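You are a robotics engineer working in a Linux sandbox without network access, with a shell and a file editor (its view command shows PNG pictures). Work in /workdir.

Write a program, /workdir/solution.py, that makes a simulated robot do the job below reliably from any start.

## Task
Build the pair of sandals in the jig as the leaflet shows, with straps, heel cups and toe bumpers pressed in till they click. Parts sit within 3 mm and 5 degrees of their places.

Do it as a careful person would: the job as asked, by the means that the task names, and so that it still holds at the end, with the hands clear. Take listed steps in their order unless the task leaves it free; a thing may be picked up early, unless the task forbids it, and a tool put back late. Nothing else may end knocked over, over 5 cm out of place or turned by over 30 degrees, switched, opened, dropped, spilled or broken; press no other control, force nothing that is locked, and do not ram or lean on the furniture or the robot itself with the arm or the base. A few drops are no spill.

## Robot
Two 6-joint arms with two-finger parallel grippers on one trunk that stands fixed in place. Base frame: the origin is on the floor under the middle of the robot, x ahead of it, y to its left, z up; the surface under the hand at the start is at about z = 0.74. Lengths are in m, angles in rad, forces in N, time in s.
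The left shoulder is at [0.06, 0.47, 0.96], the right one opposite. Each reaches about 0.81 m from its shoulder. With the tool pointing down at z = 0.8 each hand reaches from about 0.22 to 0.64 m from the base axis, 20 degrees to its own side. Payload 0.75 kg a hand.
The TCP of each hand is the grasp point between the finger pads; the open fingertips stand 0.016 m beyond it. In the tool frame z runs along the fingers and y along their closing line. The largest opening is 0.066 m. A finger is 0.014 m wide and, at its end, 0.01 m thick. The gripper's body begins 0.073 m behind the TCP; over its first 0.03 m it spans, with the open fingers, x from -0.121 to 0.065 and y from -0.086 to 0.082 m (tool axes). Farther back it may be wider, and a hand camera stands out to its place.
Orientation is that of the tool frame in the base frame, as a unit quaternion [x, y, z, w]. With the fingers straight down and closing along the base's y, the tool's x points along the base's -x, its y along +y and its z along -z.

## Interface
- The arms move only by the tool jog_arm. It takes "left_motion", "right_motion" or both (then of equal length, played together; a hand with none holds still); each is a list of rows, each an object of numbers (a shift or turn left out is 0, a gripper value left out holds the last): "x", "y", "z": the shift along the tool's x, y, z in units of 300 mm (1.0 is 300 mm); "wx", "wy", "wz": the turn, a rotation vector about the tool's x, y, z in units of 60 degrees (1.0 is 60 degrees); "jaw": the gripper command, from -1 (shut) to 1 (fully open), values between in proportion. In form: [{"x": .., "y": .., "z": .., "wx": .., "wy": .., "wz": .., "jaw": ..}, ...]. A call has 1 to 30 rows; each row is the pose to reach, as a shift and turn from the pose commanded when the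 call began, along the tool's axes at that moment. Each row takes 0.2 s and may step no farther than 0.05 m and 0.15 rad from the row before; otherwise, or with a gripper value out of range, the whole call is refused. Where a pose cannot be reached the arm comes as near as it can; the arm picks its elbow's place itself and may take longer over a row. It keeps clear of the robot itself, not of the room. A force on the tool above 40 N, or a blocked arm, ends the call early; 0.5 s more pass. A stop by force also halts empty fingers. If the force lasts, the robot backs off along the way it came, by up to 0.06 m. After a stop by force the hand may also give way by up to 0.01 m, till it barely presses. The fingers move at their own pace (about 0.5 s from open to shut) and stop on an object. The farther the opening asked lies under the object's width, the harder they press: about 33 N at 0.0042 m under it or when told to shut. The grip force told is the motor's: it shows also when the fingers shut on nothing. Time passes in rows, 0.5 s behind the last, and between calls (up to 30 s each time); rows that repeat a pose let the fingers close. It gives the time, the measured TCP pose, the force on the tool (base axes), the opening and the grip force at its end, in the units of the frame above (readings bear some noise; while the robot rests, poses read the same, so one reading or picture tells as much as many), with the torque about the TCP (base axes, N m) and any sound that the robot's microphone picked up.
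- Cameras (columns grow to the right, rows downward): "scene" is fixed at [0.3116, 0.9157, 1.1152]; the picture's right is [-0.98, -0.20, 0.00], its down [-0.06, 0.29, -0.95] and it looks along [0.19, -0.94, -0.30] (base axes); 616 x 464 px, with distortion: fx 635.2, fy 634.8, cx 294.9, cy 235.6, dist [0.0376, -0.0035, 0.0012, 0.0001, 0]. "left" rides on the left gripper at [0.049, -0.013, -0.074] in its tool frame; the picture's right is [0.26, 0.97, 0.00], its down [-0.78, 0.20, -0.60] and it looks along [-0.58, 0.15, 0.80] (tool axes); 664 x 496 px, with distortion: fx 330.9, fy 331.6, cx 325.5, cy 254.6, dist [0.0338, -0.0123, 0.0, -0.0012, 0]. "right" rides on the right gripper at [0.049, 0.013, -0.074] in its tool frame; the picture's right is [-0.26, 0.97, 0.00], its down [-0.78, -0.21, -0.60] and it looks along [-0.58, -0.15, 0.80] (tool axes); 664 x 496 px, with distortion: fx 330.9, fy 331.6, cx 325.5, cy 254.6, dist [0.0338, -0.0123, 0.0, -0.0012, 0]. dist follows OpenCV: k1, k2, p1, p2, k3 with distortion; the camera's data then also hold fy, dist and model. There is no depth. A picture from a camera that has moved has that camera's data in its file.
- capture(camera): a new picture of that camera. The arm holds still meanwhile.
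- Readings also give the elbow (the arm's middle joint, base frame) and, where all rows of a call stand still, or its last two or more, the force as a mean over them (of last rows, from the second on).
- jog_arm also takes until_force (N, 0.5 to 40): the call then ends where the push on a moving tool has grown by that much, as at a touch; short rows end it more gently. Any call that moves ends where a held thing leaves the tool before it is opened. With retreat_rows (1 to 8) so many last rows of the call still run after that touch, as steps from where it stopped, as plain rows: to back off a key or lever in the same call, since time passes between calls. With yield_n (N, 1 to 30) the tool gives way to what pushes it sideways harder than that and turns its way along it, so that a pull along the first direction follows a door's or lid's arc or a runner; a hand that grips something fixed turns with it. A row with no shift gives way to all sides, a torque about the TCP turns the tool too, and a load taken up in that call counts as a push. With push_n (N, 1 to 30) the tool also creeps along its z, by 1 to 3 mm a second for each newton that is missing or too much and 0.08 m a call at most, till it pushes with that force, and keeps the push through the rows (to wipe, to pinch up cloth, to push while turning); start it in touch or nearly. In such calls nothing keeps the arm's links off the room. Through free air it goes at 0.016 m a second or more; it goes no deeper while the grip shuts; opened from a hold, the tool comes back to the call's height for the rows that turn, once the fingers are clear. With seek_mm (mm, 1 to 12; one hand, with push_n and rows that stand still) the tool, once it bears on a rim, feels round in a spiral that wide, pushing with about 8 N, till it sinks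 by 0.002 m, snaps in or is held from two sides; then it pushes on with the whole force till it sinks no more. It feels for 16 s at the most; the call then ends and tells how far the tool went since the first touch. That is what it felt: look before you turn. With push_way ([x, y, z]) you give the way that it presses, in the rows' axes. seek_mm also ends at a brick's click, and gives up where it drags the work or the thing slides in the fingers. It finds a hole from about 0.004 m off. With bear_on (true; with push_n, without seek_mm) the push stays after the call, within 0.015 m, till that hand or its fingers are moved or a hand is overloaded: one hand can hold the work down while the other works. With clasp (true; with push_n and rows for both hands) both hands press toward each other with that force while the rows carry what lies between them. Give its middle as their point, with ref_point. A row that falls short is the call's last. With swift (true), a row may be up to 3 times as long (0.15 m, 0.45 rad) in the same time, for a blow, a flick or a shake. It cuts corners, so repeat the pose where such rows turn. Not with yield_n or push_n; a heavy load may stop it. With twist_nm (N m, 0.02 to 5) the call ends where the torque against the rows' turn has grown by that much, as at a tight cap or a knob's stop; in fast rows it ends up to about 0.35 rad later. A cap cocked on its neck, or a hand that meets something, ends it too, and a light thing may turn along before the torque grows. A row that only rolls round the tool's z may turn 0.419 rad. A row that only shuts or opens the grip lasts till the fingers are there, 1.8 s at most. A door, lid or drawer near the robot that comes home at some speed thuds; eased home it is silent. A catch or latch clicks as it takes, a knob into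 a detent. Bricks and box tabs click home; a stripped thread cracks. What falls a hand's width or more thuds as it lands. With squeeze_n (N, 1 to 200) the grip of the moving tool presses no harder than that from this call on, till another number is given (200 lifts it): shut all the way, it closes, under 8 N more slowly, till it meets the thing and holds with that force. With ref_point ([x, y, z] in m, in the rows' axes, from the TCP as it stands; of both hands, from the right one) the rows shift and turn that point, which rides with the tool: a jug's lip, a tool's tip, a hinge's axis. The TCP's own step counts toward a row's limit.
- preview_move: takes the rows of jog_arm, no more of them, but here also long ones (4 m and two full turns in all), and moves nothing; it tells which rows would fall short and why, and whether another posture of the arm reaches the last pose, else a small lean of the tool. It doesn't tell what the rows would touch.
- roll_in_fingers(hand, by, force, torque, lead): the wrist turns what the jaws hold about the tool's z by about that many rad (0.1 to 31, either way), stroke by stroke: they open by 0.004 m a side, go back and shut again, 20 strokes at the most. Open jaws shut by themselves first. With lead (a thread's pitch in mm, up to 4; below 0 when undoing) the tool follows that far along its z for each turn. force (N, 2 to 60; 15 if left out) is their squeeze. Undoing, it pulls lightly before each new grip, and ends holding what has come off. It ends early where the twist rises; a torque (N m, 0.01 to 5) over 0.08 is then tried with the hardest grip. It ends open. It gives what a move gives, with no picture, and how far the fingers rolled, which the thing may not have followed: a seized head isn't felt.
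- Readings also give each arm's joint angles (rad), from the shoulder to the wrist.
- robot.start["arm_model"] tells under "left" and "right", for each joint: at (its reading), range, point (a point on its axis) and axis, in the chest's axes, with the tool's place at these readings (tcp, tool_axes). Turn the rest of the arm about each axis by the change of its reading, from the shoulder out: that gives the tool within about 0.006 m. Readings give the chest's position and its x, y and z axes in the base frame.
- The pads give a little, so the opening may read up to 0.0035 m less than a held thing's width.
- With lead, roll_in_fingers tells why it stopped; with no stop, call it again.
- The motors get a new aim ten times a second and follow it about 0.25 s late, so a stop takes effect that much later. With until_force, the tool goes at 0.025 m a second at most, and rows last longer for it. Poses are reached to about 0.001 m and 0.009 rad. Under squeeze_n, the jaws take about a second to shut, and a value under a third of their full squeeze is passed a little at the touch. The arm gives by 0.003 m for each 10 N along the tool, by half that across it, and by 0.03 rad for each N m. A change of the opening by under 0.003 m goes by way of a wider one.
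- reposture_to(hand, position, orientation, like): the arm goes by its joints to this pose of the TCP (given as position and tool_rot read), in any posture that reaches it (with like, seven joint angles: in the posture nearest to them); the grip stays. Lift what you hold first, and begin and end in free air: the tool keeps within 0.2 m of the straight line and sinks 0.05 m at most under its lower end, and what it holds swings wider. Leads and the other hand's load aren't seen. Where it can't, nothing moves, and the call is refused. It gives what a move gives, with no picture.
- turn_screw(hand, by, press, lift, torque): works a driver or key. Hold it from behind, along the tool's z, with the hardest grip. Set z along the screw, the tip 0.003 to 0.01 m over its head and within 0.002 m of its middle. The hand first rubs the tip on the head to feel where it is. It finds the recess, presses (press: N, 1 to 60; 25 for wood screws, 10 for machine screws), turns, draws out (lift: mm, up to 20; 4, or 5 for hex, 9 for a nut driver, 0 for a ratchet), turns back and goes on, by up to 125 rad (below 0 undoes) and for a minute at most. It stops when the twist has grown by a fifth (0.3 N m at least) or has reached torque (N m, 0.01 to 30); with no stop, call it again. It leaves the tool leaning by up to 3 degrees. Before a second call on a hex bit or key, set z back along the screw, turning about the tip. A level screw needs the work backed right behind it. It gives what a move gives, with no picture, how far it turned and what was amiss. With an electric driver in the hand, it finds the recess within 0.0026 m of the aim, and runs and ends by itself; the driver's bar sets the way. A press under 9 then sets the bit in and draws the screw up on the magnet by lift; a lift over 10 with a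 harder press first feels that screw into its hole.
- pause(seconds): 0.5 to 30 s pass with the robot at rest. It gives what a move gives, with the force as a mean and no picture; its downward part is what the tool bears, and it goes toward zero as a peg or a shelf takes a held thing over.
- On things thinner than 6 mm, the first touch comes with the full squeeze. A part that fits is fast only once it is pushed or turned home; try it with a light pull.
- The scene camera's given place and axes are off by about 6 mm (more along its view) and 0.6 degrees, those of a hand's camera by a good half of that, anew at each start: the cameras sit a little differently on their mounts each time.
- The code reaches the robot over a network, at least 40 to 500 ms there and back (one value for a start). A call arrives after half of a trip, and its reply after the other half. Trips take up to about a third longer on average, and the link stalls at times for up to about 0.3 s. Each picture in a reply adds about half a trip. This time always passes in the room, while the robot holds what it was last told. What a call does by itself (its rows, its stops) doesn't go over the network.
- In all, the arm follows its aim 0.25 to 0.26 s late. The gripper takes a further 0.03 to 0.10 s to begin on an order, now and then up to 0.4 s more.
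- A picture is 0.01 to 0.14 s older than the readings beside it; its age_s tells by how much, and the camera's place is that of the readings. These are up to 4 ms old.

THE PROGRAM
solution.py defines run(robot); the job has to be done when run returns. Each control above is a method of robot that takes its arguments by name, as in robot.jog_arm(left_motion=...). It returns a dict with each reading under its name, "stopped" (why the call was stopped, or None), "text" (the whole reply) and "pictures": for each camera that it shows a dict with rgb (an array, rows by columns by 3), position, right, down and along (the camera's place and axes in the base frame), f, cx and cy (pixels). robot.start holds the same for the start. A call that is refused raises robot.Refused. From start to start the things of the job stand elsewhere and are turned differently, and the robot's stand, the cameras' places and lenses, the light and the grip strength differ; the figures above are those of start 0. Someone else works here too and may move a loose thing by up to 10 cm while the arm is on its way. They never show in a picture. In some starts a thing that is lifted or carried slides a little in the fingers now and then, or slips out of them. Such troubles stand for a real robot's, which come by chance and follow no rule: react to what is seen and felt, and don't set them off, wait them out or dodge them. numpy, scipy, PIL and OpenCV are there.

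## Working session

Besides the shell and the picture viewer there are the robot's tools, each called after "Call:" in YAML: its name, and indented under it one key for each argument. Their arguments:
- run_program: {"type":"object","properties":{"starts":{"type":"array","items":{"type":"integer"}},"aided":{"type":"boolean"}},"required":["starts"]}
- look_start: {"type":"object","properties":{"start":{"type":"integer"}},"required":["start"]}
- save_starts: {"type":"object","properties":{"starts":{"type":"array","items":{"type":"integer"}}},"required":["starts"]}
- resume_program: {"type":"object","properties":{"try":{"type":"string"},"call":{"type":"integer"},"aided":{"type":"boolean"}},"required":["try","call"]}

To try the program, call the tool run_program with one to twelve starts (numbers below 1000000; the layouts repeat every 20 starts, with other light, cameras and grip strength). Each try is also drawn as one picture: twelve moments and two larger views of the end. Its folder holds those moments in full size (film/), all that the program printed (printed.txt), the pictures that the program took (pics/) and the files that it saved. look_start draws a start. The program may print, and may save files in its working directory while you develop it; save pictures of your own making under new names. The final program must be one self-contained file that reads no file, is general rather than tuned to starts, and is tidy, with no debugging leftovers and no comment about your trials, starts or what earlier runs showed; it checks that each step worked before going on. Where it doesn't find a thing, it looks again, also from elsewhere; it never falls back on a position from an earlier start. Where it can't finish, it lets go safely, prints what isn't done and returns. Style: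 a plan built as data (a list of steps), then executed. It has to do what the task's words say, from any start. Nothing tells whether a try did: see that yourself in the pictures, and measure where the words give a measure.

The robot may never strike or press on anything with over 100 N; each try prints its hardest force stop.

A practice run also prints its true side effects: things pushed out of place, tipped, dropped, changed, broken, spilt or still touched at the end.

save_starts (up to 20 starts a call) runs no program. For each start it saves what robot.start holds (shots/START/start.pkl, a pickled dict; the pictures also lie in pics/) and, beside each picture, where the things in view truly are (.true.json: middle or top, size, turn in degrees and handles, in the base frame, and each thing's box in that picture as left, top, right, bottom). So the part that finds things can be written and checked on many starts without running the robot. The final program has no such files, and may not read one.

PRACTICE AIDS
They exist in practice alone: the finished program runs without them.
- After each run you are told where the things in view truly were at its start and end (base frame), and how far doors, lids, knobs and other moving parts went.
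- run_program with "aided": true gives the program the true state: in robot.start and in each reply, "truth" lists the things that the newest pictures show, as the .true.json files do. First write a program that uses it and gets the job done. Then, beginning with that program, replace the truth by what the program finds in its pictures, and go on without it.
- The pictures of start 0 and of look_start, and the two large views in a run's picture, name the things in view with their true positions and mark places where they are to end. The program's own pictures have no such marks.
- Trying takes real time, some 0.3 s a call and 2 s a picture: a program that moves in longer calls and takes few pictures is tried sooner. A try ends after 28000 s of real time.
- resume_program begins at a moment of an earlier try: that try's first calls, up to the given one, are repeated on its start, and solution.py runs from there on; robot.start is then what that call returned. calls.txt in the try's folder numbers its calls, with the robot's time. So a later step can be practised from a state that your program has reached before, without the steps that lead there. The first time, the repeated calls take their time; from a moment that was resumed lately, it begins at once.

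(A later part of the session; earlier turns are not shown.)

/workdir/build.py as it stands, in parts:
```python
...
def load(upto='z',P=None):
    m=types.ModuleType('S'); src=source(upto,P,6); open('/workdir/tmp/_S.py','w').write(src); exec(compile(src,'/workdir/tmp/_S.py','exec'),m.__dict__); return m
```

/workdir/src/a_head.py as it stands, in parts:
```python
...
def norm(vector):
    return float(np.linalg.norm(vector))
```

Call:
run_program:
  starts: [100,101,102,103,104,105,106,107,108,109,110,111]
  aided: false

```text
start 100: the program ran to its end; ended at 1116 s after 489 calls; force stops 0; side effects: none; picture: runs/030_start100/film.png
truly, at the start (base frame, m): left outsole middle [0.487, 0.14, 0.746], turned -4.0 degrees; left footbed middle [0.445, 0.25, 0.746], turned -10.0 degrees; heel cushion middle [0.517, 0.38, 0.75], turned 15.0 degrees; ball cushion middle [0.579, 0.366, 0.75], turned 7.0 degrees; shank middle [0.464, 0.372, 0.747], turned -29.0 degrees; right outsole middle [0.482, -0.233, 0.746], turned -4.0 degrees; right footbed middle [0.48, -0.358, 0.746], turned 10.0 degrees; heel cushion middle [0.343, -0.425, 0.75], turned 29.0 degrees; ball cushion middle [0.455, -0.483, 0.75], turned 1.0 degrees; shank middle [0.467, -0.441, 0.747], turned 24.0 degrees; heel cup middle [0.64, -0.007, 0.77], turned 0.0 degrees; toe bumper middle [0.64, 0.076, 0.762], turned 0.0 degrees; instep strap middle [0.64, 0.159, 0.777], turned 0.0 degrees; middle strap middle [0.64, 0.242, 0.772], turned 0.0 degrees; toe strap middle [0.64, 0.325, 0.768], turned 0.0 degrees; heel cup middle [0.64, -0.093, 0.77], turned 0.0 degrees
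truly, at the end (base frame, m): left outsole middle [0.464, 0.01, 0.751], turned 1.0 degrees; left footbed middle [0.464, 0.01, 0.763], turned 0.0 degrees; heel cushion middle [0.399, 0.012, 0.76], turned 22.0 degrees; ball cushion middle [0.5, 0.01, 0.76], turned 0.0 degrees; right outsole middle [0.464, -0.11, 0.751], turned 0.0 degrees; right footbed middle [0.464, -0.111, 0.763], turned 0.0 degrees; heel cushion middle [0.399, -0.113, 0.76], turned 21.0 degrees; ball cushion middle [0.5, -0.111, 0.76], turned -1.0 degrees; heel cup middle [0.378, 0.011, 0.777], turned 0.0 degrees; toe bumper middle [0.551, 0.006, 0.769], turned 1.0 degrees; instep strap middle [0.451, 0.012, 0.784], turned 1.0 degrees; middle strap middle [0.483, 0.012, 0.779], turned 1.0 degrees; toe strap middle [0.515, 0.009, 0.774], turned 0.0 degrees; heel cup middle [0.378, -0.112, 0.777], turned 0.0 degrees; toe bumper middle [0.551, -0.106, 0.769], turned 0.0 degrees; instep strap middle [0.451, -0.113, 0.784], turned -1.0 degrees
Both sandals are built.

start 101: the program ran to its end; ended at 939 s after 461 calls; force stops 0; side effects: none; picture: runs/030_start101/film.png
truly, at the start (base frame, m): left outsole middle [0.469, 0.135, 0.746], turned 1.0 degrees; left footbed middle [0.428, 0.257, 0.746], turned 8.0 degrees; heel cushion middle [0.356, 0.366, 0.75], turned 2.0 degrees; ball cushion middle [0.415, 0.388, 0.75], turned 22.0 degrees; shank middle [0.585, 0.354, 0.747], turned -19.0 degrees; right outsole middle [0.451, -0.249, 0.746], turned 2.0 degrees; right footbed middle [0.438, -0.359, 0.746], turned 10.0 degrees; heel cushion middle [0.386, -0.485, 0.75], turned -12.0 degrees; ball cushion middle [0.437, -0.47, 0.75], turned 3.0 degrees; shank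 middle [0.557, -0.475, 0.747], turned 11.0 degrees; heel cup middle [0.64, -0.007, 0.77], turned 0.0 degrees; toe bumper middle [0.64, 0.076, 0.762], turned 0.0 degrees; instep strap middle [0.64, 0.159, 0.777], turned 0.0 degrees; middle strap middle [0.64, 0.242, 0.772], turned 0.0 degrees; toe strap middle [0.64, 0.325, 0.768], turned 0.0 degrees; heel cup middle [0.64, -0.093, 0.77], turned 0.0 degrees
truly, at the end (base frame, m): left outsole middle [0.464, 0.01, 0.751], turned 0.0 degrees; left footbed middle [0.464, 0.01, 0.763], turned 0.0 degrees; heel cushion middle [0.4, 0.012, 0.76], turned 9.0 degrees; ball cushion middle [0.5, 0.011, 0.76], turned 1.0 degrees; right outsole middle [0.464, -0.11, 0.751], turned 0.0 degrees; right footbed middle [0.464, -0.111, 0.763], turned -1.0 degrees; heel cushion middle [0.399, -0.112, 0.76], turned -20.0 degrees; ball cushion middle [0.5, -0.111, 0.76], turned -1.0 degrees; heel cup middle [0.378, 0.012, 0.777], turned 0.0 degrees; toe bumper middle [0.551, 0.006, 0.769], turned 1.0 degrees; instep strap middle [0.451, 0.013, 0.784], turned 1.0 degrees; middle strap middle [0.483, 0.012, 0.779], turned 0.0 degrees; toe strap middle [0.515, 0.009, 0.774], turned 0.0 degrees; heel cup middle [0.378, -0.112, 0.777], turned 0.0 degrees; toe bumper middle [0.551, -0.106, 0.769], turned 0.0 degrees; instep strap middle [0.451, -0.113, 0.784], turned -1.0 degrees
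Both sandals are built.

start 102: the program ran to its end; ended at 1015 s after 484 calls; force stops 0; side effects: none; picture: runs/030_start102/film.png
truly, at the start (base frame, m): left outsole middle [0.439, 0.132, 0.746], turned -3.0 degrees; left footbed middle [0.439, 0.242, 0.746], turned 9.0 degrees; heel cushion middle [0.36, 0.371, 0.75], turned 4.0 degrees; ball cushion middle [0.477, 0.375, 0.75], turned -14.0 degrees; shank middle [0.573, 0.323, 0.747], turned 23.0 degrees; right outsole middle [0.46, -0.241, 0.746], turned -2.0 degrees; right footbed middle [0.455, -0.344, 0.746], turned -2.0 degrees; heel cushion middle [0.427, -0.468, 0.75], turned -11.0 degrees; ball cushion middle [0.479, -0.49, 0.75], turned 9.0 degrees; shank middle [0.562, -0.458, 0.747], turned -6.0 degrees; heel cup middle [0.64, -0.007, 0.77], turned 0.0 degrees; toe bumper middle [0.64, 0.076, 0.762], turned 0.0 degrees; instep strap middle [0.64, 0.159, 0.777], turned 0.0 degrees; middle strap middle [0.64, 0.242, 0.772], turned 0.0 degrees; toe strap middle [0.64, 0.325, 0.768], turned 0.0 degrees; heel cup middle [0.64, -0.093, 0.77], turned 0.0 degrees
truly, at the end (base frame, m): left outsole middle [0.464, 0.01, 0.751], turned 0.0 degrees; left footbed middle [0.464, 0.01, 0.763], turned 0.0 degrees; heel cushion middle [0.4, 0.012, 0.76], turned 12.0 degrees; ball cushion middle [0.5, 0.011, 0.76], turned 1.0 degrees; right outsole middle [0.464, -0.11, 0.751], turned -1.0 degrees; right footbed middle [0.464, -0.11, 0.763], turned -1.0 degrees; heel cushion middle [0.4, -0.111, 0.76], turned -20.0 degrees; ball cushion middle [0.501, -0.11, 0.76], turned -1.0 degrees; heel cup middle [0.378, 0.012, 0.777], turned 0.0 degrees; toe bumper middle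 [0.551, 0.006, 0.769], turned 1.0 degrees; instep strap middle [0.451, 0.013, 0.784], turned 1.0 degrees; middle strap middle [0.483, 0.012, 0.779], turned 1.0 degrees; toe strap middle [0.515, 0.009, 0.774], turned 1.0 degrees; heel cup middle [0.378, -0.111, 0.777], turned 0.0 degrees; toe bumper middle [0.551, -0.106, 0.769], turned -1.0 degrees; instep strap middle [0.451, -0.112, 0.784], turned -1.0 degrees
Both sandals are built.

start 103: the program ran to its end; ended at 1108 s after 474 calls; force stops 0; side effects: none; picture: runs/030_start103/film.png
truly, at the start (base frame, m): left outsole middle [0.492, 0.15, 0.746], turned -1.0 degrees; left footbed middle [0.443, 0.256, 0.746], turned 0.0 degrees; heel cushion middle [0.406, 0.362, 0.75], turned 16.0 degrees; ball cushion middle [0.451, 0.355, 0.75], turned 1.0 degrees; shank middle [0.5, 0.391, 0.747], turned 6.0 degrees; right outsole middle [0.437, -0.227, 0.746], turned 0.0 degrees; right footbed middle [0.434, -0.37, 0.746], turned -3.0 degrees; heel cushion middle [0.37, -0.441, 0.75], turned -4.0 degrees; ball cushion middle [0.415, -0.487, 0.75], turned 11.0 degrees; shank middle [0.529, -0.485, 0.747], turned -4.0 degrees; heel cup middle [0.64, -0.007, 0.77], turned 0.0 degrees; toe bumper middle [0.64, 0.076, 0.762], turned 0.0 degrees; instep strap middle [0.64, 0.159, 0.777], turned 0.0 degrees; middle strap middle [0.64, 0.242, 0.772], turned 0.0 degrees; toe strap middle [0.64, 0.325, 0.768], turned 0.0 degrees; heel cup middle [0.64, -0.093, 0.77], turned 0.0 degrees
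truly, at the end (base frame, m): left outsole middle [0.464, 0.01, 0.751], turned 0.0 degrees; left footbed middle [0.464, 0.01, 0.763], turned 0.0 degrees; heel cushion middle [0.4, 0.011, 0.76], turned 21.0 degrees; ball cushion middle [0.501, 0.01, 0.76], turned 1.0 degrees; right outsole middle [0.464, -0.11, 0.751], turned 0.0 degrees; right footbed middle [0.464, -0.11, 0.763], turned -1.0 degrees; heel cushion middle [0.4, -0.112, 0.76], turned -2.0 degrees; ball cushion middle [0.501, -0.11, 0.76], turned -1.0 degrees; heel cup middle [0.378, 0.011, 0.777], turned 0.0 degrees; toe bumper middle [0.551, 0.006, 0.769], turned 0.0 degrees; instep strap middle [0.451, 0.012, 0.784], turned 1.0 degrees; middle strap middle [0.483, 0.011, 0.779], turned 0.0 degrees; toe strap middle [0.515, 0.009, 0.774], turned 1.0 degrees; heel cup middle [0.378, -0.112, 0.777], turned 0.0 degrees; toe bumper middle [0.551, -0.106, 0.769], turned 0.0 degrees; instep strap middle [0.451, -0.113, 0.784], turned -1.0 degrees
Both sandals are built.

start 104: the program ran to its end; ended at 1083 s after 538 calls; force stops 0; side effects: none; picture: runs/030_start104/film.png
truly, at the start (base frame, m): left outsole middle [0.489, 0.149, 0.746], turned 4.0 degrees; left footbed middle [0.496, 0.268, 0.746], turned -5.0 degrees; heel cushion middle [0.356, 0.262, 0.75], turned -23.0 degrees; ball cushion middle [0.459, 0.361, 0.75], turned -21.0 degrees; shank middle [0.559, 0.366, 0.747], turned -14.0 degrees; right outsole middle [0.507, -0.221, 0.746], turned 0.0 degrees; right footbed middle [0.437, -0.356, 0.746], turned -12.0 degrees; heel cushion middle [0.438, -0.493, 0.75], turned 9.0 degrees; ball cushion middle [0.579, -0.432, 0.75], turned 9.0 degrees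; shank middle [0.534, -0.471, 0.747], turned 2.0 degrees; heel cup middle [0.64, -0.007, 0.77], turned 0.0 degrees; toe bumper middle [0.64, 0.076, 0.762], turned 0.0 degrees; instep strap middle [0.64, 0.159, 0.777], turned 0.0 degrees; middle strap middle [0.64, 0.242, 0.772], turned 0.0 degrees; toe strap middle [0.64, 0.325, 0.768], turned 0.0 degrees; heel cup middle [0.64, -0.093, 0.77], turned 0.0 degrees
truly, at the end (base frame, m): left outsole middle [0.464, 0.01, 0.751], turned 0.0 degrees; left footbed middle [0.464, 0.01, 0.763], turned 1.0 degrees; heel cushion middle [0.399, 0.012, 0.76], turned -22.0 degrees; ball cushion middle [0.501, 0.01, 0.76], turned 2.0 degrees; right outsole middle [0.464, -0.11, 0.751], turned 0.0 degrees; right footbed middle [0.464, -0.111, 0.763], turned 0.0 degrees; heel cushion middle [0.399, -0.112, 0.76], turned 2.0 degrees; ball cushion middle [0.5, -0.11, 0.76], turned -1.0 degrees; heel cup middle [0.378, 0.011, 0.777], turned 1.0 degrees; toe bumper middle [0.551, 0.006, 0.769], turned 0.0 degrees; instep strap middle [0.451, 0.012, 0.784], turned 1.0 degrees; middle strap middle [0.483, 0.012, 0.779], turned 0.0 degrees; toe strap middle [0.515, 0.009, 0.774], turned 1.0 degrees; heel cup middle [0.378, -0.112, 0.777], turned -1.0 degrees; toe bumper middle [0.551, -0.106, 0.769], turned 0.0 degrees; instep strap middle [0.451, -0.113, 0.784], turned -1.0 degrees
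Trouble: the right hand did not get to the left heel cup.
Both sandals are built.

start 105: the program ran to its end; ended at 877 s after 457 calls; force stops 0; side effects: none; picture: runs/030_start105/film.png
truly, at the start (base frame, m): left outsole middle [0.505, 0.134, 0.746], turned 5.0 degrees; left footbed middle [0.428, 0.262, 0.746], turned -4.0 degrees; heel cushion middle [0.47, 0.394, 0.75], turned 30.0 degrees; ball cushion middle [0.459, 0.344, 0.75], turned 7.0 degrees; shank middle [0.573, 0.373, 0.747], turned -25.0 degrees; right outsole middle [0.475, -0.237, 0.746], turned 7.0 degrees; right footbed middle [0.449, -0.364, 0.746], turned -1.0 degrees; heel cushion middle [0.44, -0.492, 0.75], turned -12.0 degrees; ball cushion middle [0.431, -0.434, 0.75], turned -28.0 degrees; shank middle [0.553, -0.467, 0.747], turned 14.0 degrees; heel cup middle [0.64, -0.007, 0.77], turned 0.0 degrees; toe bumper middle [0.64, 0.076, 0.762], turned 0.0 degrees; instep strap middle [0.64, 0.159, 0.777], turned 0.0 degrees; middle strap middle [0.64, 0.242, 0.772], turned 0.0 degrees; toe strap middle [0.64, 0.325, 0.768], turned 0.0 degrees; heel cup middle [0.64, -0.093, 0.77], turned 0.0 degrees
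truly, at the end (base frame, m): left outsole middle [0.464, 0.01, 0.751], turned 0.0 degrees; left footbed middle [0.464, 0.01, 0.763], turned 0.0 degrees; heel cushion middle [0.4, 0.011, 0.76], turned 42.0 degrees; ball cushion middle [0.501, 0.01, 0.76], turned 1.0 degrees; right outsole middle [0.465, -0.11, 0.751], turned -1.0 degrees; right footbed middle [0.465, -0.109, 0.763], turned -1.0 degrees; heel cushion middle [0.4, -0.111, 0.76], turned -12.0 degrees; ball cushion middle [0.501, -0.11, 0.76], turned -1.0 degrees; heel cup middle [0.378, 0.011, 0.777], turned 1.0 degrees; toe bumper middle [0.551, 0.006, 0.769], turned 1.0 degrees; instep strap middle [0.451, 0.012, 0.784], turned 1.0 degrees; middle strap middle [0.483, 0.012, 0.779], turned 1.0 degrees; toe strap middle [0.515, 0.009, 0.774], turned 1.0 degrees; heel cup middle [0.378, -0.111, 0.777], turned 0.0 degrees; toe bumper middle [0.551, -0.106, 0.769], turned 0.0 degrees; instep strap middle [0.451, -0.112, 0.784], turned -1.0 degrees
Both sandals are built.

start 106: the program ran to its end; ended at 1134 s after 545 calls; force stops 0; side effects: none; picture: runs/030_start106/film.png
truly, at the start (base frame, m): left outsole middle [0.429, 0.13, 0.746], turned -1.0 degrees; left footbed middle [0.458, 0.257, 0.746], turned -10.0 degrees; heel cushion middle [0.354, 0.383, 0.75], turned -20.0 degrees; ball cushion middle [0.424, 0.341, 0.75], turned -4.0 degrees; shank middle [0.483, 0.336, 0.747], turned -10.0 degrees; right outsole middle [0.458, -0.247, 0.746], turned 6.0 degrees; right footbed middle [0.459, -0.367, 0.746], turned 1.0 degrees; heel cushion middle [0.378, -0.457, 0.75], turned 15.0 degrees; ball cushion middle [0.441, -0.483, 0.75], turned -20.0 degrees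; shank middle [0.463, -0.435, 0.747], turned -7.0 degrees; heel cup middle [0.64, -0.007, 0.77], turned 0.0 degrees; toe bumper middle [0.64, 0.076, 0.762], turned 0.0 degrees; instep strap middle [0.64, 0.159, 0.777], turned 0.0 degrees; middle strap middle [0.64, 0.242, 0.772], turned 0.0 degrees; toe strap middle [0.64, 0.325, 0.768], turned 0.0 degrees; heel cup middle [0.64, -0.093, 0.77], turned 0.0 degrees
truly, at the end (base frame, m): left outsole middle [0.465, 0.01, 0.751], turned 0.0 degrees; left footbed middle [0.465, 0.01, 0.763], turned 1.0 degrees; heel cushion middle [0.4, 0.011, 0.76], turned -21.0 degrees; ball cushion middle [0.501, 0.01, 0.76], turned 1.0 degrees; right outsole middle [0.464, -0.111, 0.751], turned 0.0 degrees; right footbed middle [0.464, -0.111, 0.763], turned 0.0 degrees; heel cushion middle [0.4, -0.113, 0.76], turned 0.0 degrees; ball cushion middle [0.501, -0.111, 0.76], turned 0.0 degrees; heel cup middle [0.378, 0.011, 0.777], turned 1.0 degrees; toe bumper middle [0.551, 0.006, 0.769], turned 1.0 degrees; instep strap middle [0.451, 0.012, 0.784], turned 1.0 degrees; middle strap middle [0.483, 0.011, 0.779], turned 1.0 degrees; toe strap middle [0.515, 0.009, 0.774], turned 1.0 degrees; heel cup middle [0.378, -0.113, 0.777], turned 0.0 degrees; toe bumper middle [0.551, -0.106, 0.769], turned -1.0 degrees; instep strap middle [0.451, -0.113, 0.784], turned 0.0 degrees
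Both sandals are built.

start 107: the program ran to its end; ended at 1089 s after 497 calls; force stops 0; side effects: none; picture: runs/030_start107/film.png
truly, at the start (base frame, m): left outsole middle [0.469, 0.154, 0.746], turned 2.0 degrees; left footbed middle [0.444, 0.272, 0.746], turned -2.0 degrees; heel cushion middle [0.38, 0.354, 0.75], turned 39.0 degrees; ball cushion middle [0.452, 0.356, 0.75], turned -20.0 degrees; shank middle [0.558, 0.369, 0.747], turned -18.0 degrees; right outsole middle [0.5, -0.239, 0.746], turned 8.0 degrees; right footbed middle [0.426, -0.35, 0.746], turned 3.0 degrees; heel cushion middle [0.365, -0.44, 0.75], turned 24.0 degrees; ball cushion middle [0.501, -0.48, 0.75], turned -36.0 degrees; shank middle [0.589, -0.435, 0.747], turned 23.0 degrees; heel cup middle [0.64, -0.007, 0.77], turned 0.0 degrees; toe bumper middle [0.64, 0.076, 0.762], turned 0.0 degrees; instep strap middle [0.64, 0.159, 0.777], turned 0.0 degrees; middle strap middle [0.64, 0.242, 0.772], turned 0.0 degrees; toe strap middle [0.64, 0.325, 0.768], turned 0.0 degrees; heel cup middle [0.64, -0.093, 0.77], turned 0.0 degrees
truly, at the end (base frame, m): left outsole middle [0.464, 0.01, 0.751], turned 0.0 degrees; left footbed middle [0.464, 0.01, 0.763], turned 1.0 degrees; heel cushion middle [0.4, 0.012, 0.76], turned 38.0 degrees; ball cushion middle [0.501, 0.011, 0.76], turned 1.0 degrees; right outsole middle [0.464, -0.11, 0.751], turned 0.0 degrees; right footbed middle [0.464, -0.11, 0.763], turned 0.0 degrees; heel cushion middle [0.4, -0.112, 0.76], turned 20.0 degrees; ball cushion middle [0.501, -0.11, 0.76], turned -1.0 degrees; heel cup middle [0.378, 0.011, 0.777], turned 2.0 degrees; toe bumper middle [0.551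, 0.006, 0.769], turned 1.0 degrees; instep strap middle [0.451, 0.012, 0.784], turned 1.0 degrees; middle strap middle [0.483, 0.012, 0.779], turned 1.0 degrees; toe strap middle [0.515, 0.009, 0.774], turned 1.0 degrees; heel cup middle [0.378, -0.112, 0.777], turned 0.0 degrees; toe bumper middle [0.551, -0.106, 0.769], turned 0.0 degrees; instep strap middle [0.451, -0.112, 0.784], turned -1.0 degrees
Both sandals are built.

start 108: the program ran to its end; ended at 1004 s after 513 calls; force stops 0; side effects: none; picture: runs/030_start108/film.png
truly, at the start (base frame, m): left outsole middle [0.478, 0.139, 0.746], turned 5.0 degrees; left footbed middle [0.453, 0.261, 0.746], turned -9.0 degrees; heel cushion middle [0.342, 0.339, 0.75], turned -11.0 degrees; ball cushion middle [0.443, 0.379, 0.75], turned 19.0 degrees; shank middle [0.531, 0.371, 0.747], turned -14.0 degrees; right outsole middle [0.442, -0.24, 0.746], turned 10.0 degrees; right footbed middle [0.437, -0.37, 0.746], turned -2.0 degrees; heel cushion middle [0.469, -0.489, 0.75], turned 3.0 degrees; ball cushion middle [0.412, -0.483, 0.75], turned -3.0 degrees; shank middle [0.592, -0.449, 0.747], turned -16.0 degrees; heel cup middle [0.64, -0.007, 0.77], turned 0.0 degrees; toe bumper middle [0.64, 0.076, 0.762], turned 0.0 degrees; instep strap middle [0.64, 0.159, 0.777], turned 0.0 degrees; middle strap middle [0.64, 0.242, 0.772], turned 0.0 degrees; toe strap middle [0.64, 0.325, 0.768], turned 0.0 degrees; heel cup middle [0.64, -0.093, 0.77], turned 0.0 degrees
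truly, at the end (base frame, m): left outsole middle [0.464, 0.01, 0.751], turned 0.0 degrees; left footbed middle [0.464, 0.01, 0.763], turned 1.0 degrees; heel cushion middle [0.399, 0.012, 0.76], turned -4.0 degrees; ball cushion middle [0.5, 0.011, 0.76], turned 1.0 degrees; right outsole middle [0.464, -0.11, 0.751], turned 0.0 degrees; right footbed middle [0.464, -0.11, 0.763], turned 0.0 degrees; heel cushion middle [0.4, -0.112, 0.76], turned -11.0 degrees; ball cushion middle [0.5, -0.11, 0.76], turned 0.0 degrees; heel cup middle [0.378, 0.012, 0.777], turned 1.0 degrees; toe bumper middle [0.551, 0.006, 0.769], turned 1.0 degrees; instep strap middle [0.451, 0.013, 0.784], turned 1.0 degrees; middle strap middle [0.483, 0.012, 0.779], turned 1.0 degrees; toe strap middle [0.515, 0.009, 0.774], turned 1.0 degrees; heel cup middle [0.378, -0.112, 0.777], turned 0.0 degrees; toe bumper middle [0.551, -0.106, 0.769], turned 0.0 degrees; instep strap middle [0.451, -0.113, 0.784], turned 0.0 degrees
Both sandals are built.

start 109: the program ran to its end; ended at 987 s after 496 calls; force stops 0; side effects: none; picture: runs/030_start109/film.png
truly, at the start (base frame, m): left outsole middle [0.46, 0.138, 0.746], turned 0.0 degrees; left footbed middle [0.492, 0.268, 0.746], turned -4.0 degrees; heel cushion middle [0.427, 0.387, 0.75], turned -26.0 degrees; ball cushion middle [0.352, 0.229, 0.75], turned 10.0 degrees; shank middle [0.488, 0.346, 0.747], turned -21.0 degrees; right outsole middle [0.461, -0.247, 0.746], turned 6.0 degrees; right footbed middle [0.436, -0.361, 0.746], turned 0.0 degrees; heel cushion middle [0.371, -0.467, 0.75], turned -35.0 degrees; ball cushion middle [0.434, -0.45, 0.75], turned 21.0 degrees; shank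 middle [0.574, -0.432, 0.747], turned -14.0 degrees; heel cup middle [0.64, -0.007, 0.77], turned 0.0 degrees; toe bumper middle [0.64, 0.076, 0.762], turned 0.0 degrees; instep strap middle [0.64, 0.159, 0.777], turned 0.0 degrees; middle strap middle [0.64, 0.242, 0.772], turned 0.0 degrees; toe strap middle [0.64, 0.325, 0.768], turned 0.0 degrees; heel cup middle [0.64, -0.093, 0.77], turned 0.0 degrees
truly, at the end (base frame, m): left outsole middle [0.465, 0.01, 0.751], turned 0.0 degrees; left footbed middle [0.465, 0.01, 0.763], turned 0.0 degrees; heel cushion middle [0.4, 0.012, 0.76], turned -24.0 degrees; ball cushion middle [0.501, 0.01, 0.76], turned 1.0 degrees; right outsole middle [0.464, -0.11, 0.751], turned 0.0 degrees; right footbed middle [0.464, -0.11, 0.763], turned 0.0 degrees; heel cushion middle [0.399, -0.111, 0.76], turned -43.0 degrees; ball cushion middle [0.5, -0.109, 0.76], turned 0.0 degrees; heel cup middle [0.379, 0.012, 0.777], turned 0.0 degrees; toe bumper middle [0.551, 0.006, 0.769], turned 1.0 degrees; instep strap middle [0.451, 0.012, 0.784], turned 1.0 degrees; middle strap middle [0.483, 0.012, 0.779], turned 1.0 degrees; toe strap middle [0.515, 0.009, 0.774], turned 1.0 degrees; heel cup middle [0.378, -0.111, 0.777], turned 0.0 degrees; toe bumper middle [0.551, -0.106, 0.769], turned 0.0 degrees; instep strap middle [0.451, -0.112, 0.784], turned -1.0 degrees
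Trouble: the left outsole slipped from the fingers.
Both sandals are built.

start 110: the program ran to its end; ended at 1358 s after 561 calls; force stops 0; side effects: none; picture: runs/030_start110/film.png
truly, at the start (base frame, m): left outsole middle [0.511, 0.129, 0.746], turned 3.0 degrees; left footbed middle [0.48, 0.259, 0.746], turned 7.0 degrees; heel cushion middle [0.455, 0.357, 0.75], turned 4.0 degrees; ball cushion middle [0.501, 0.388, 0.75], turned -25.0 degrees; shank middle [0.585, 0.375, 0.747], turned 18.0 degrees; right outsole middle [0.433, -0.226, 0.746], turned -4.0 degrees; right footbed middle [0.451, -0.369, 0.746], turned 2.0 degrees; heel cushion middle [0.431, -0.47, 0.75], turned 5.0 degrees; ball cushion middle [0.539, -0.479, 0.75], turned 11.0 degrees; shank middle [0.482, -0.48, 0.747], turned 29.0 degrees; heel cup middle [0.64, -0.007, 0.77], turned 0.0 degrees; toe bumper middle [0.64, 0.076, 0.762], turned 0.0 degrees; instep strap middle [0.64, 0.159, 0.777], turned 0.0 degrees; middle strap middle [0.64, 0.242, 0.772], turned 0.0 degrees; toe strap middle [0.64, 0.325, 0.768], turned 0.0 degrees; heel cup middle [0.64, -0.093, 0.77], turned 0.0 degrees
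truly, at the end (base frame, m): left outsole middle [0.464, 0.01, 0.751], turned 0.0 degrees; left footbed middle [0.464, 0.01, 0.763], turned 0.0 degrees; heel cushion middle [0.4, 0.012, 0.76], turned 0.0 degrees; ball cushion middle [0.501, 0.01, 0.76], turned 0.0 degrees; right outsole middle [0.464, -0.111, 0.751], turned 0.0 degrees; right footbed middle [0.464, -0.111, 0.763], turned 0.0 degrees; heel cushion middle [0.4, -0.113, 0.76], turned 5.0 degrees; ball cushion middle [0.5, -0.111, 0.76], turned -1.0 degrees; heel cup middle [0.378, 0.012, 0.777], turned 0.0 degrees; toe bumper middle [0.551, 0.006, 0.769], turned 1.0 degrees; instep strap middle [0.451, 0.013, 0.784], turned 1.0 degrees; middle strap middle [0.483, 0.012, 0.779], turned 1.0 degrees; toe strap middle [0.515, 0.009, 0.774], turned 1.0 degrees; heel cup middle [0.378, -0.112, 0.777], turned 0.0 degrees; toe bumper middle [0.551, -0.106, 0.769], turned 1.0 degrees; instep strap middle [0.451, -0.113, 0.784], turned 0.0 degrees
Both sandals are built.

start 111: the program ran to its end; ended at 1014 s after 491 calls; force stops 0; side effects: none; picture: runs/030_start111/film.png
truly, at the start (base frame, m): left outsole middle [0.423, 0.144, 0.746], turned -1.0 degrees; left footbed middle [0.442, 0.237, 0.746], turned -1.0 degrees; heel cushion middle [0.482, 0.393, 0.75], turned 12.0 degrees; ball cushion middle [0.439, 0.303, 0.75], turned 10.0 degrees; shank middle [0.544, 0.31, 0.747], turned 19.0 degrees; right outsole middle [0.502, -0.23, 0.746], turned 8.0 degrees; right footbed middle [0.444, -0.375, 0.746], turned -1.0 degrees; heel cushion middle [0.403, -0.483, 0.75], turned -21.0 degrees; shank middle [0.59, -0.364, 0.747], turned -34.0 degrees; heel cup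 middle [0.64, -0.007, 0.77], turned 0.0 degrees; toe bumper middle [0.64, 0.076, 0.762], turned 0.0 degrees; instep strap middle [0.64, 0.159, 0.777], turned 0.0 degrees; middle strap middle [0.64, 0.242, 0.772], turned 0.0 degrees; toe strap middle [0.64, 0.325, 0.768], turned 0.0 degrees; heel cup middle [0.64, -0.093, 0.77], turned 0.0 degrees; toe bumper middle [0.64, -0.176, 0.762], turned 0.0 degrees
truly, at the end (base frame, m): left outsole middle [0.464, 0.01, 0.751], turned 0.0 degrees; left footbed middle [0.464, 0.011, 0.763], turned 0.0 degrees; heel cushion middle [0.4, 0.012, 0.76], turned 23.0 degrees; ball cushion middle [0.501, 0.01, 0.76], turned 1.0 degrees; right outsole middle [0.464, -0.111, 0.751], turned 0.0 degrees; right footbed middle [0.464, -0.111, 0.763], turned 0.0 degrees; heel cushion middle [0.399, -0.113, 0.76], turned -21.0 degrees; ball cushion middle [0.501, -0.111, 0.76], turned 0.0 degrees; heel cup middle [0.378, 0.012, 0.777], turned 0.0 degrees; toe bumper middle [0.551, 0.006, 0.769], turned 1.0 degrees; instep strap middle [0.451, 0.013, 0.784], turned 1.0 degrees; middle strap middle [0.483, 0.012, 0.779], turned 1.0 degrees; toe strap middle [0.515, 0.009, 0.774], turned 0.0 degrees; heel cup middle [0.378, -0.112, 0.777], turned 0.0 degrees; toe bumper middle [0.551, -0.106, 0.769], turned 0.0 degrees; instep strap middle [0.451, -0.113, 0.784], turned 0.0 degrees
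Both sandals are built.
```

```bash
cd /workdir && cp solution.py tmp/final_030.py && ls runs/030_start100 runs/030_start100/film && ls runs/030_start100/pics | wc -l && head -c 1500 runs/030_start100/calls.txt && echo && grep -c "snap\|pop" runs/030_start100/calls.txt
```

```text
runs/030_start100:
calls.txt
film
film.png
pics
printed.txt
solution.py

runs/030_start100/film:
00_0s.png
01_42s.png
02_80s.png
03_121s.png
04_183s.png
05_259s.png
06_362s.png
07_504s.png
08_699s.png
09_820s.png
10_963s.png
11_1116s.png
264
1 1.4 s reposture_to
2 1.7 s capture
3 3.5 s reposture_to
4 3.9 s capture
5 4.5 s capture
6 7.4 s jog_arm
7 7.7 s capture
8 12.7 s jog_arm
9 13.1 s capture
10 16.1 s jog_arm
11 16.5 s capture
12 21.8 s jog_arm
13 22.1 s capture
14 26.4 s jog_arm
15 26.7 s capture
16 29.3 s jog_arm
17 31.5 s jog_arm
18 33.1 s jog_arm
19 33.5 s capture
20 36.0 s jog_arm
21 38.5 s jog_arm
22 38.9 s capture
23 42.2 s jog_arm
24 44.9 s jog_arm
25 45.3 s capture
26 48.4 s jog_arm
27 50.8 s jog_arm
28 54.3 s jog_arm
29 54.7 s capture
30 59.0 s jog_arm
31 62.5 s jog_arm
32 62.8 s capture
33 66.3 s jog_arm
34 67.9 s jog_arm
35 68.2 s capture
36 70.9 s jog_arm
37 73.4 s jog_arm
38 73.7 s capture
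39 77.0 s jog_arm
40 79.7 s jog_arm
41 82.4 s jog_arm
42 82.7 s capture
43 85.7 s jog_arm
44 87.6 s jog_arm
45 90.0 s jog_arm
46 94.3 s jog_arm
47 94.7 s capture
48 101.2 s jog_arm
49 101.5 s capture
50 103.8 s jog_arm
51 106.2 s jog_arm
52 107.8 s jog_arm
53 108.2 s capture
54 110.7 s jog_arm
55 114.3 s jog_arm
56 114.7 s capture
57 118.7 s jog_arm
58 121.1 s jog_arm
59 123.6 s jog_arm
60 126.3 s jog_arm
61 126.7 s capture
62 129.9 s jog_arm
63 132.6 s jog_arm
64 132.9 s capture
65 136.5 s jog_arm
66 138.6 s jog_arm
67 142.5 s jog_arm
68 142.9 s capture
69 148.3 s jog_arm
70 151.2 s jog_arm
71 151.5 s capture
72 154.7 s jog_arm
73 155.0 s capture
74 159.0 s jog_arm
75 159.3 s capture
76 164.4 s jog_arm
77 164.7 s capture
78 169.4 s jog_arm
79 169.7 s capture
80 172.8 s jog_arm
81 175.0 s jog_arm
82 177.5 s jog
0
```

View /workdir/runs/030_start109/film.png

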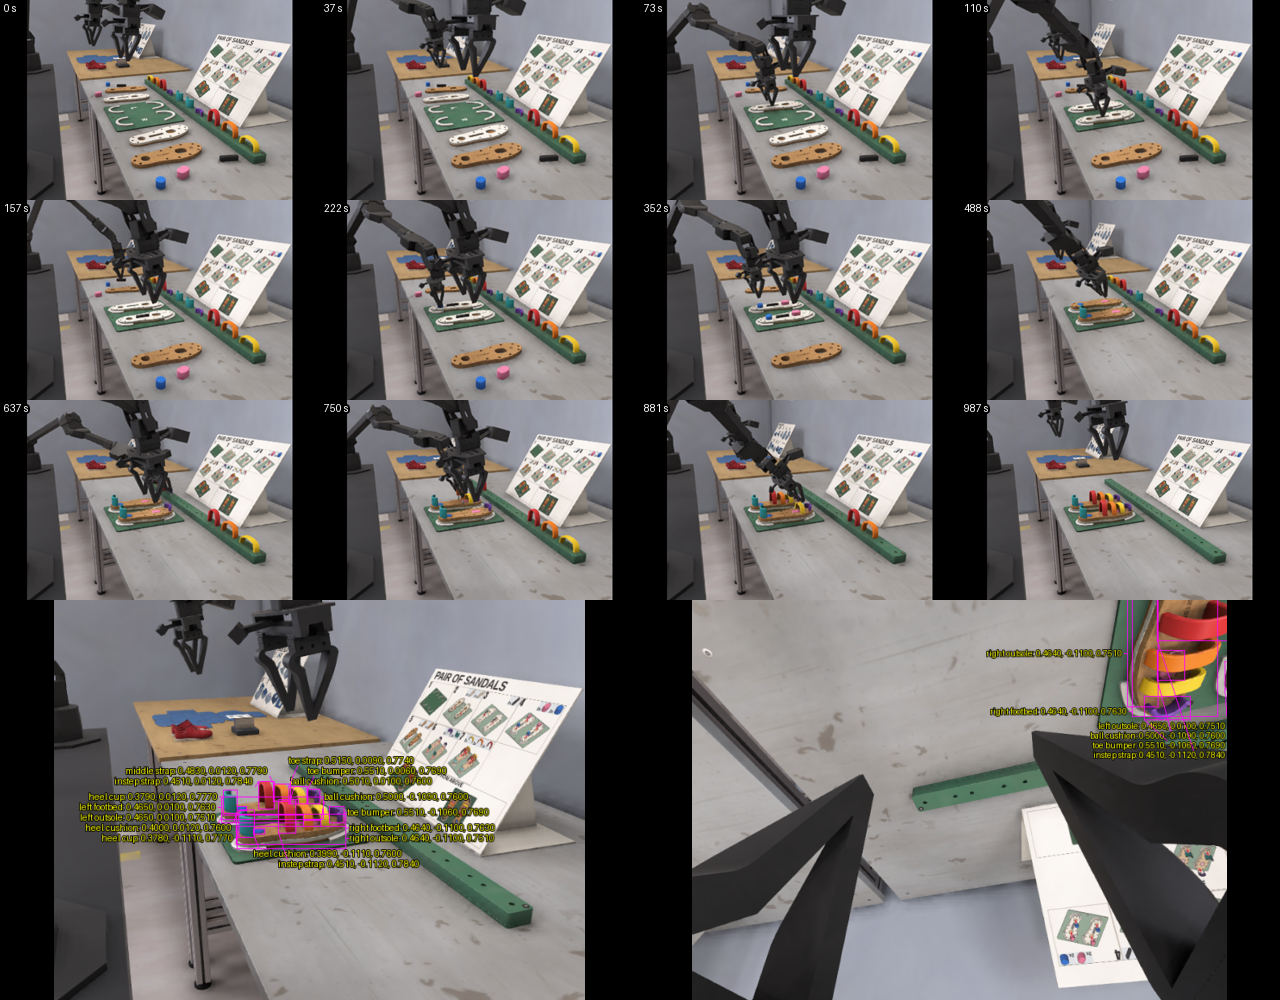

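```bash
cd /workdir && ls runs/030_start100/pics | tail -6 && cat > tmp/ends.py <<'E'
import sys,glob,cv2,numpy as np,json
runs=sorted(glob.glob(f'/workdir/runs/{sys.argv[1]}_*'))
def frac(im,lo,hi):
    h=cv2.cvtColor(im,cv2.COLOR_BGR2HSV); return cv2.inRange(h,lo,hi).mean()/255
A=[];B=[]
for r in runs:
    ps=sorted(glob.glob(r+'/pics/*.png'),key=lambda p:int(p.split('/')[-1].split('_')[0]))
    row=[]
    for cam in('left','right'):
        im=cv2.imread([p for p in ps if p.endswith(cam+'.png')][-1]); im=im[0:400,132:532]
        im=cv2.resize(im,(260,260),interpolation=cv2.INTER_AREA); cv2.putText(im,r[-3:]+' '+cam,(4,16),0,.55,(255,255,255),2); row.append(im)
    A.append(np.hstack(row))
A+=[A[0]*0]*(-len(A)%3)
cv2.imwrite('/workdir/tmp/ends.png',np.vstack([np.hstack(A[i:i+3]) for i in range(0,len(A),3)]))
E
python tmp/ends.py 030
```

```text
538_right.json
538_right.png
541_left.json
541_left.png
543_left.json
543_left.png
```

View /workdir/tmp/ends.png

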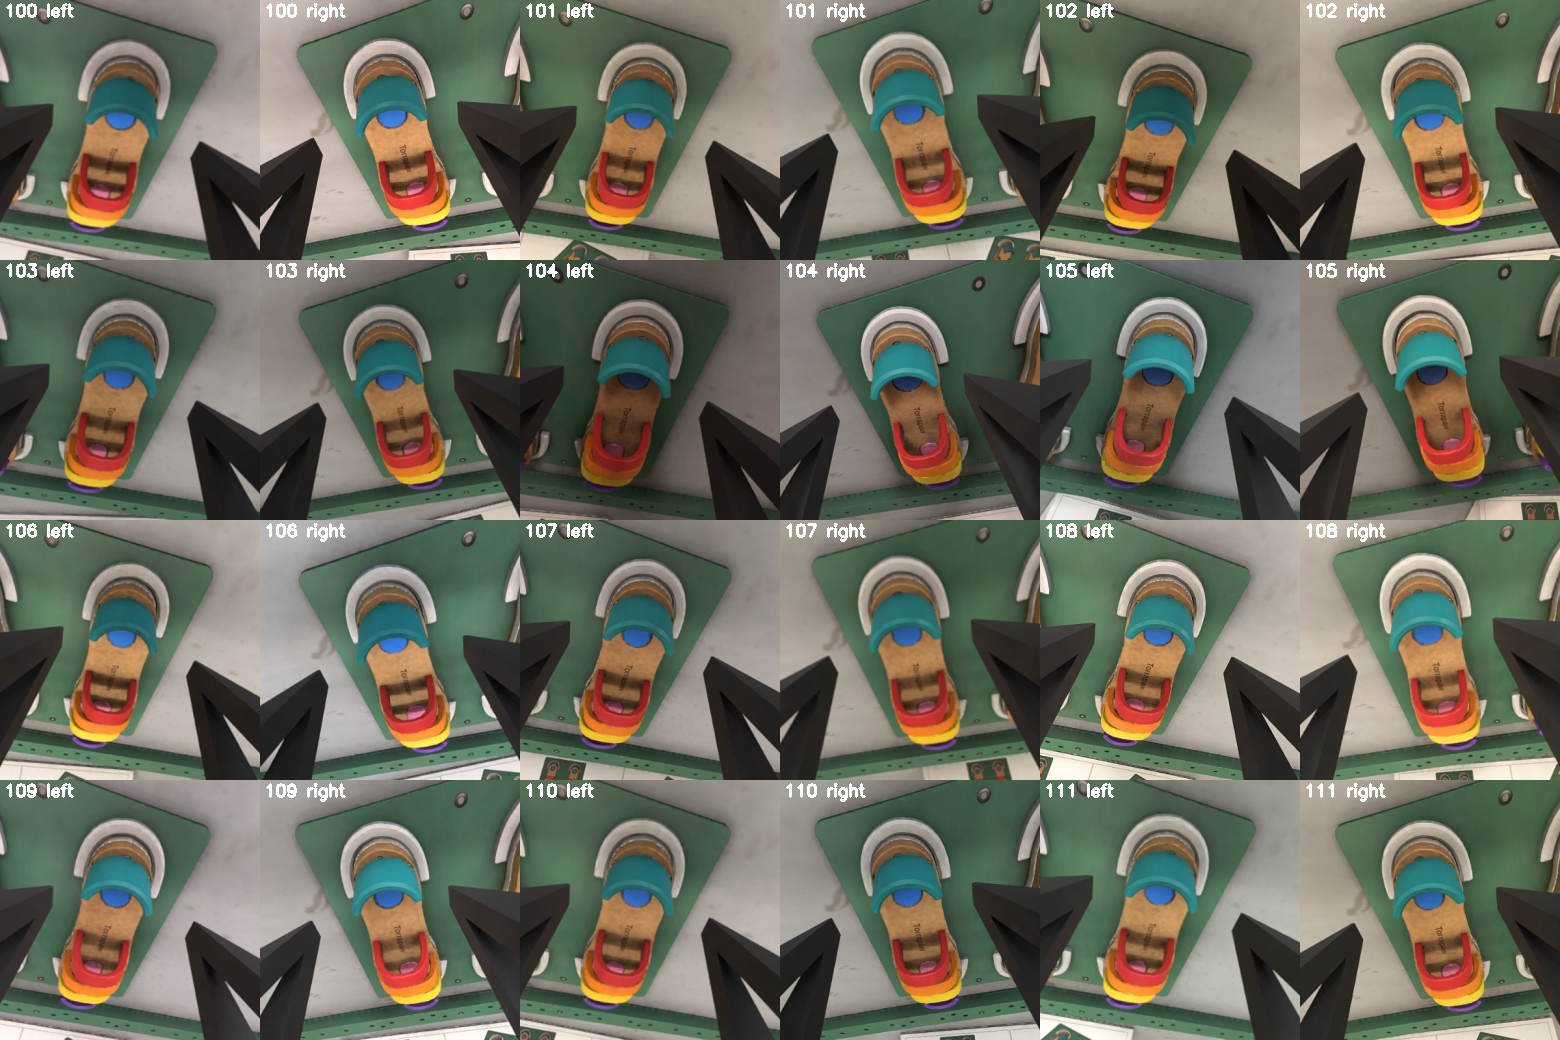

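```bash
cd /workdir && cat runs/030_start100/pics/543_left.json | head -c 500; echo; cat > tmp/shanks.py <<'E'
import sys,glob,cv2,numpy as np,json
runs=sorted(glob.glob(f'/workdir/runs/{sys.argv[1]}_*'))
A=[]
for r in runs:
    ps=sorted(glob.glob(r+'/pics/*.png'),key=lambda p:int(p.split('/')[-1].split('_')[0]))
    row=[]
    for cam in('left','right'):
        own=[p for p in ps if p.endswith(cam+'.png')]
        def pose(p):
            j=json.load(open(p[:-4]+'.json')); return np.r_[j['position'],0.1*np.array(j['along'])]
        own=[p for p in own if int(p.split('/')[-1].split('_')[0])>20]
        ref=pose(own[-1]); n=len(own)
        d=[np.linalg.norm(pose(p)-ref) for p in own[:int(n*.6)]]
        best=min(d); p=[q for q,x in zip(own,d) if x<best+0.004][0]
        im=cv2.imread(p)[0:400,132:532]
        im=cv2.resize(im,(260,260),interpolation=cv2.INTER_AREA); cv2.putText(im,r[-3:]+' '+p.split('/')[-1][:-4],(4,16),0,.55,(255,255,255),2); row.append(im)
    A.append(np.hstack(row))
A+=[A[0]*0]*(-len(A)%3)
cv2.imwrite('/workdir/tmp/shanks.png',np.vstack([np.hstack(A[i:i+3]) for i in range(0,len(A),3)]))
E
python tmp/shanks.py 030
```

```text
{"position": [0.3004, -0.0091, 0.9109], "right": [-0.2681, 0.959, -0.0916], "down": [0.6255, 0.2456, 0.7406], "along": [0.7327, 0.1413, -0.6656], "f": 330.9, "cx": 325.5, "cy": 254.6, "fy": 331.6, "dist": [0.0338, -0.0123, 0.0, -0.0012, 0], "model": "radial", "age_s": 0.118}
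```

View /workdir/tmp/shanks.png

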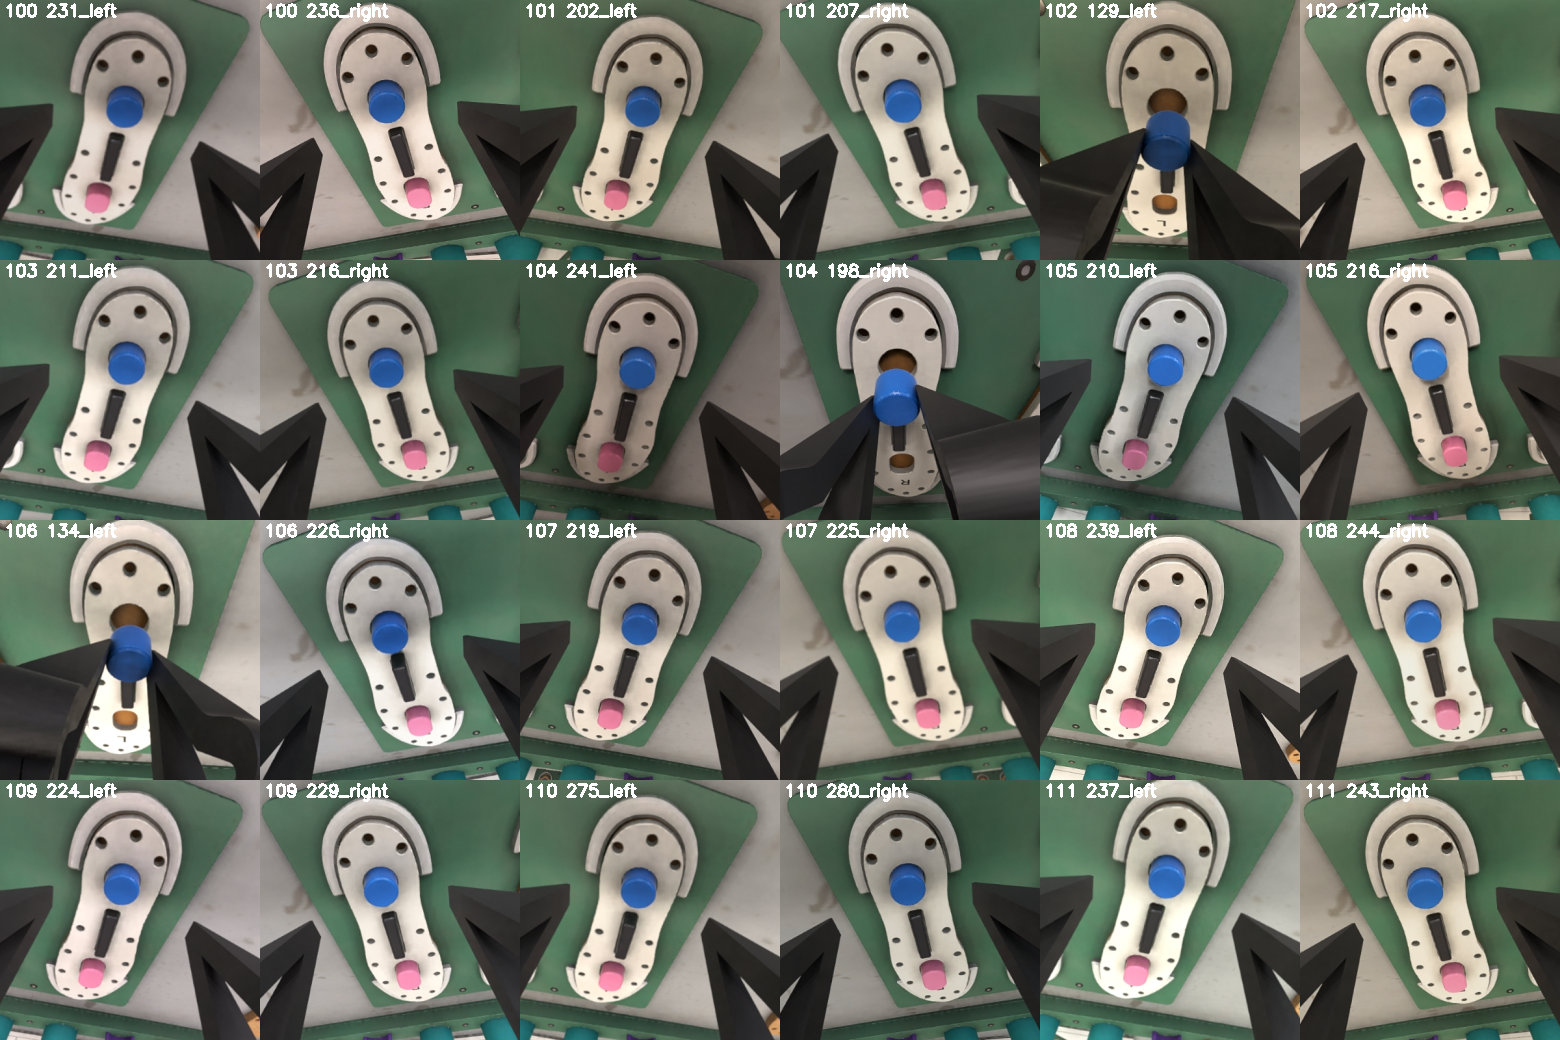

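```bash
cd /workdir && grep -h "Trouble" runs/02[3-9]_*/log.txt | sed 's/left\|right/X/g' | sort | uniq -c | sort -rn | head -20; cat > tmp/strip.py <<'E'
import sys,glob,cv2,numpy as np
r,lo,hi=sys.argv[1],int(sys.argv[2]),int(sys.argv[3])
ps=[p for p in sorted(glob.glob(f'/workdir/runs/{r}/pics/*.png'),key=lambda p:int(p.split('/')[-1].split('_')[0])) if lo<=int(p.split('/')[-1].split('_')[0])<=hi]
A=[]
for p in ps:
    im=cv2.resize(cv2.imread(p),(332,248),interpolation=cv2.INTER_AREA); cv2.putText(im,p.split('/')[-1][:-4],(4,16),0,.55,(255,255,255),2); A.append(im)
A+=[A[0]*0]*(-len(A)%4)
cv2.imwrite(sys.argv[4],np.vstack([np.hstack(A[i:i+4]) for i in range(0,len(A),4)]))
E
python tmp/strip.py 030_start104 295 365 tmp/m1.png; python tmp/strip.py 030_start109 10 62 tmp/m2.png
```

```text
     10 Trouble: the X heel cup slipped from the fingers.
      6 Trouble: the X footbed slipped from the fingers.
      5 Trouble: no hand can take the X shank where it lies.
      5 Trouble: no hand can take the X heel cup where it lies.
      4 Trouble: the X toe strap slipped from the fingers.
      4 Trouble: the X toe bumper slipped from the fingers.
      4 Trouble: the X shank slipped from the fingers.
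      4 Trouble: the X middle strap slipped from the fingers.
      4 Trouble: the X heel cushion slipped from the fingers.
      4 Trouble: the X hand did not get to the X heel cup.
      4 Trouble: the X ball cushion slipped from the fingers.
      3 Trouble: the X heel cup does not go into the rack.
      2 Trouble: the X instep strap slipped from the fingers.
      1 Trouble: the fingers did not close on the X shank.
      1 Trouble: the X outsole slipped from the fingers.
      1 Trouble: the X outsole is no longer in its place.
      1 Trouble: the X instep strap does not stay clicked in.
```

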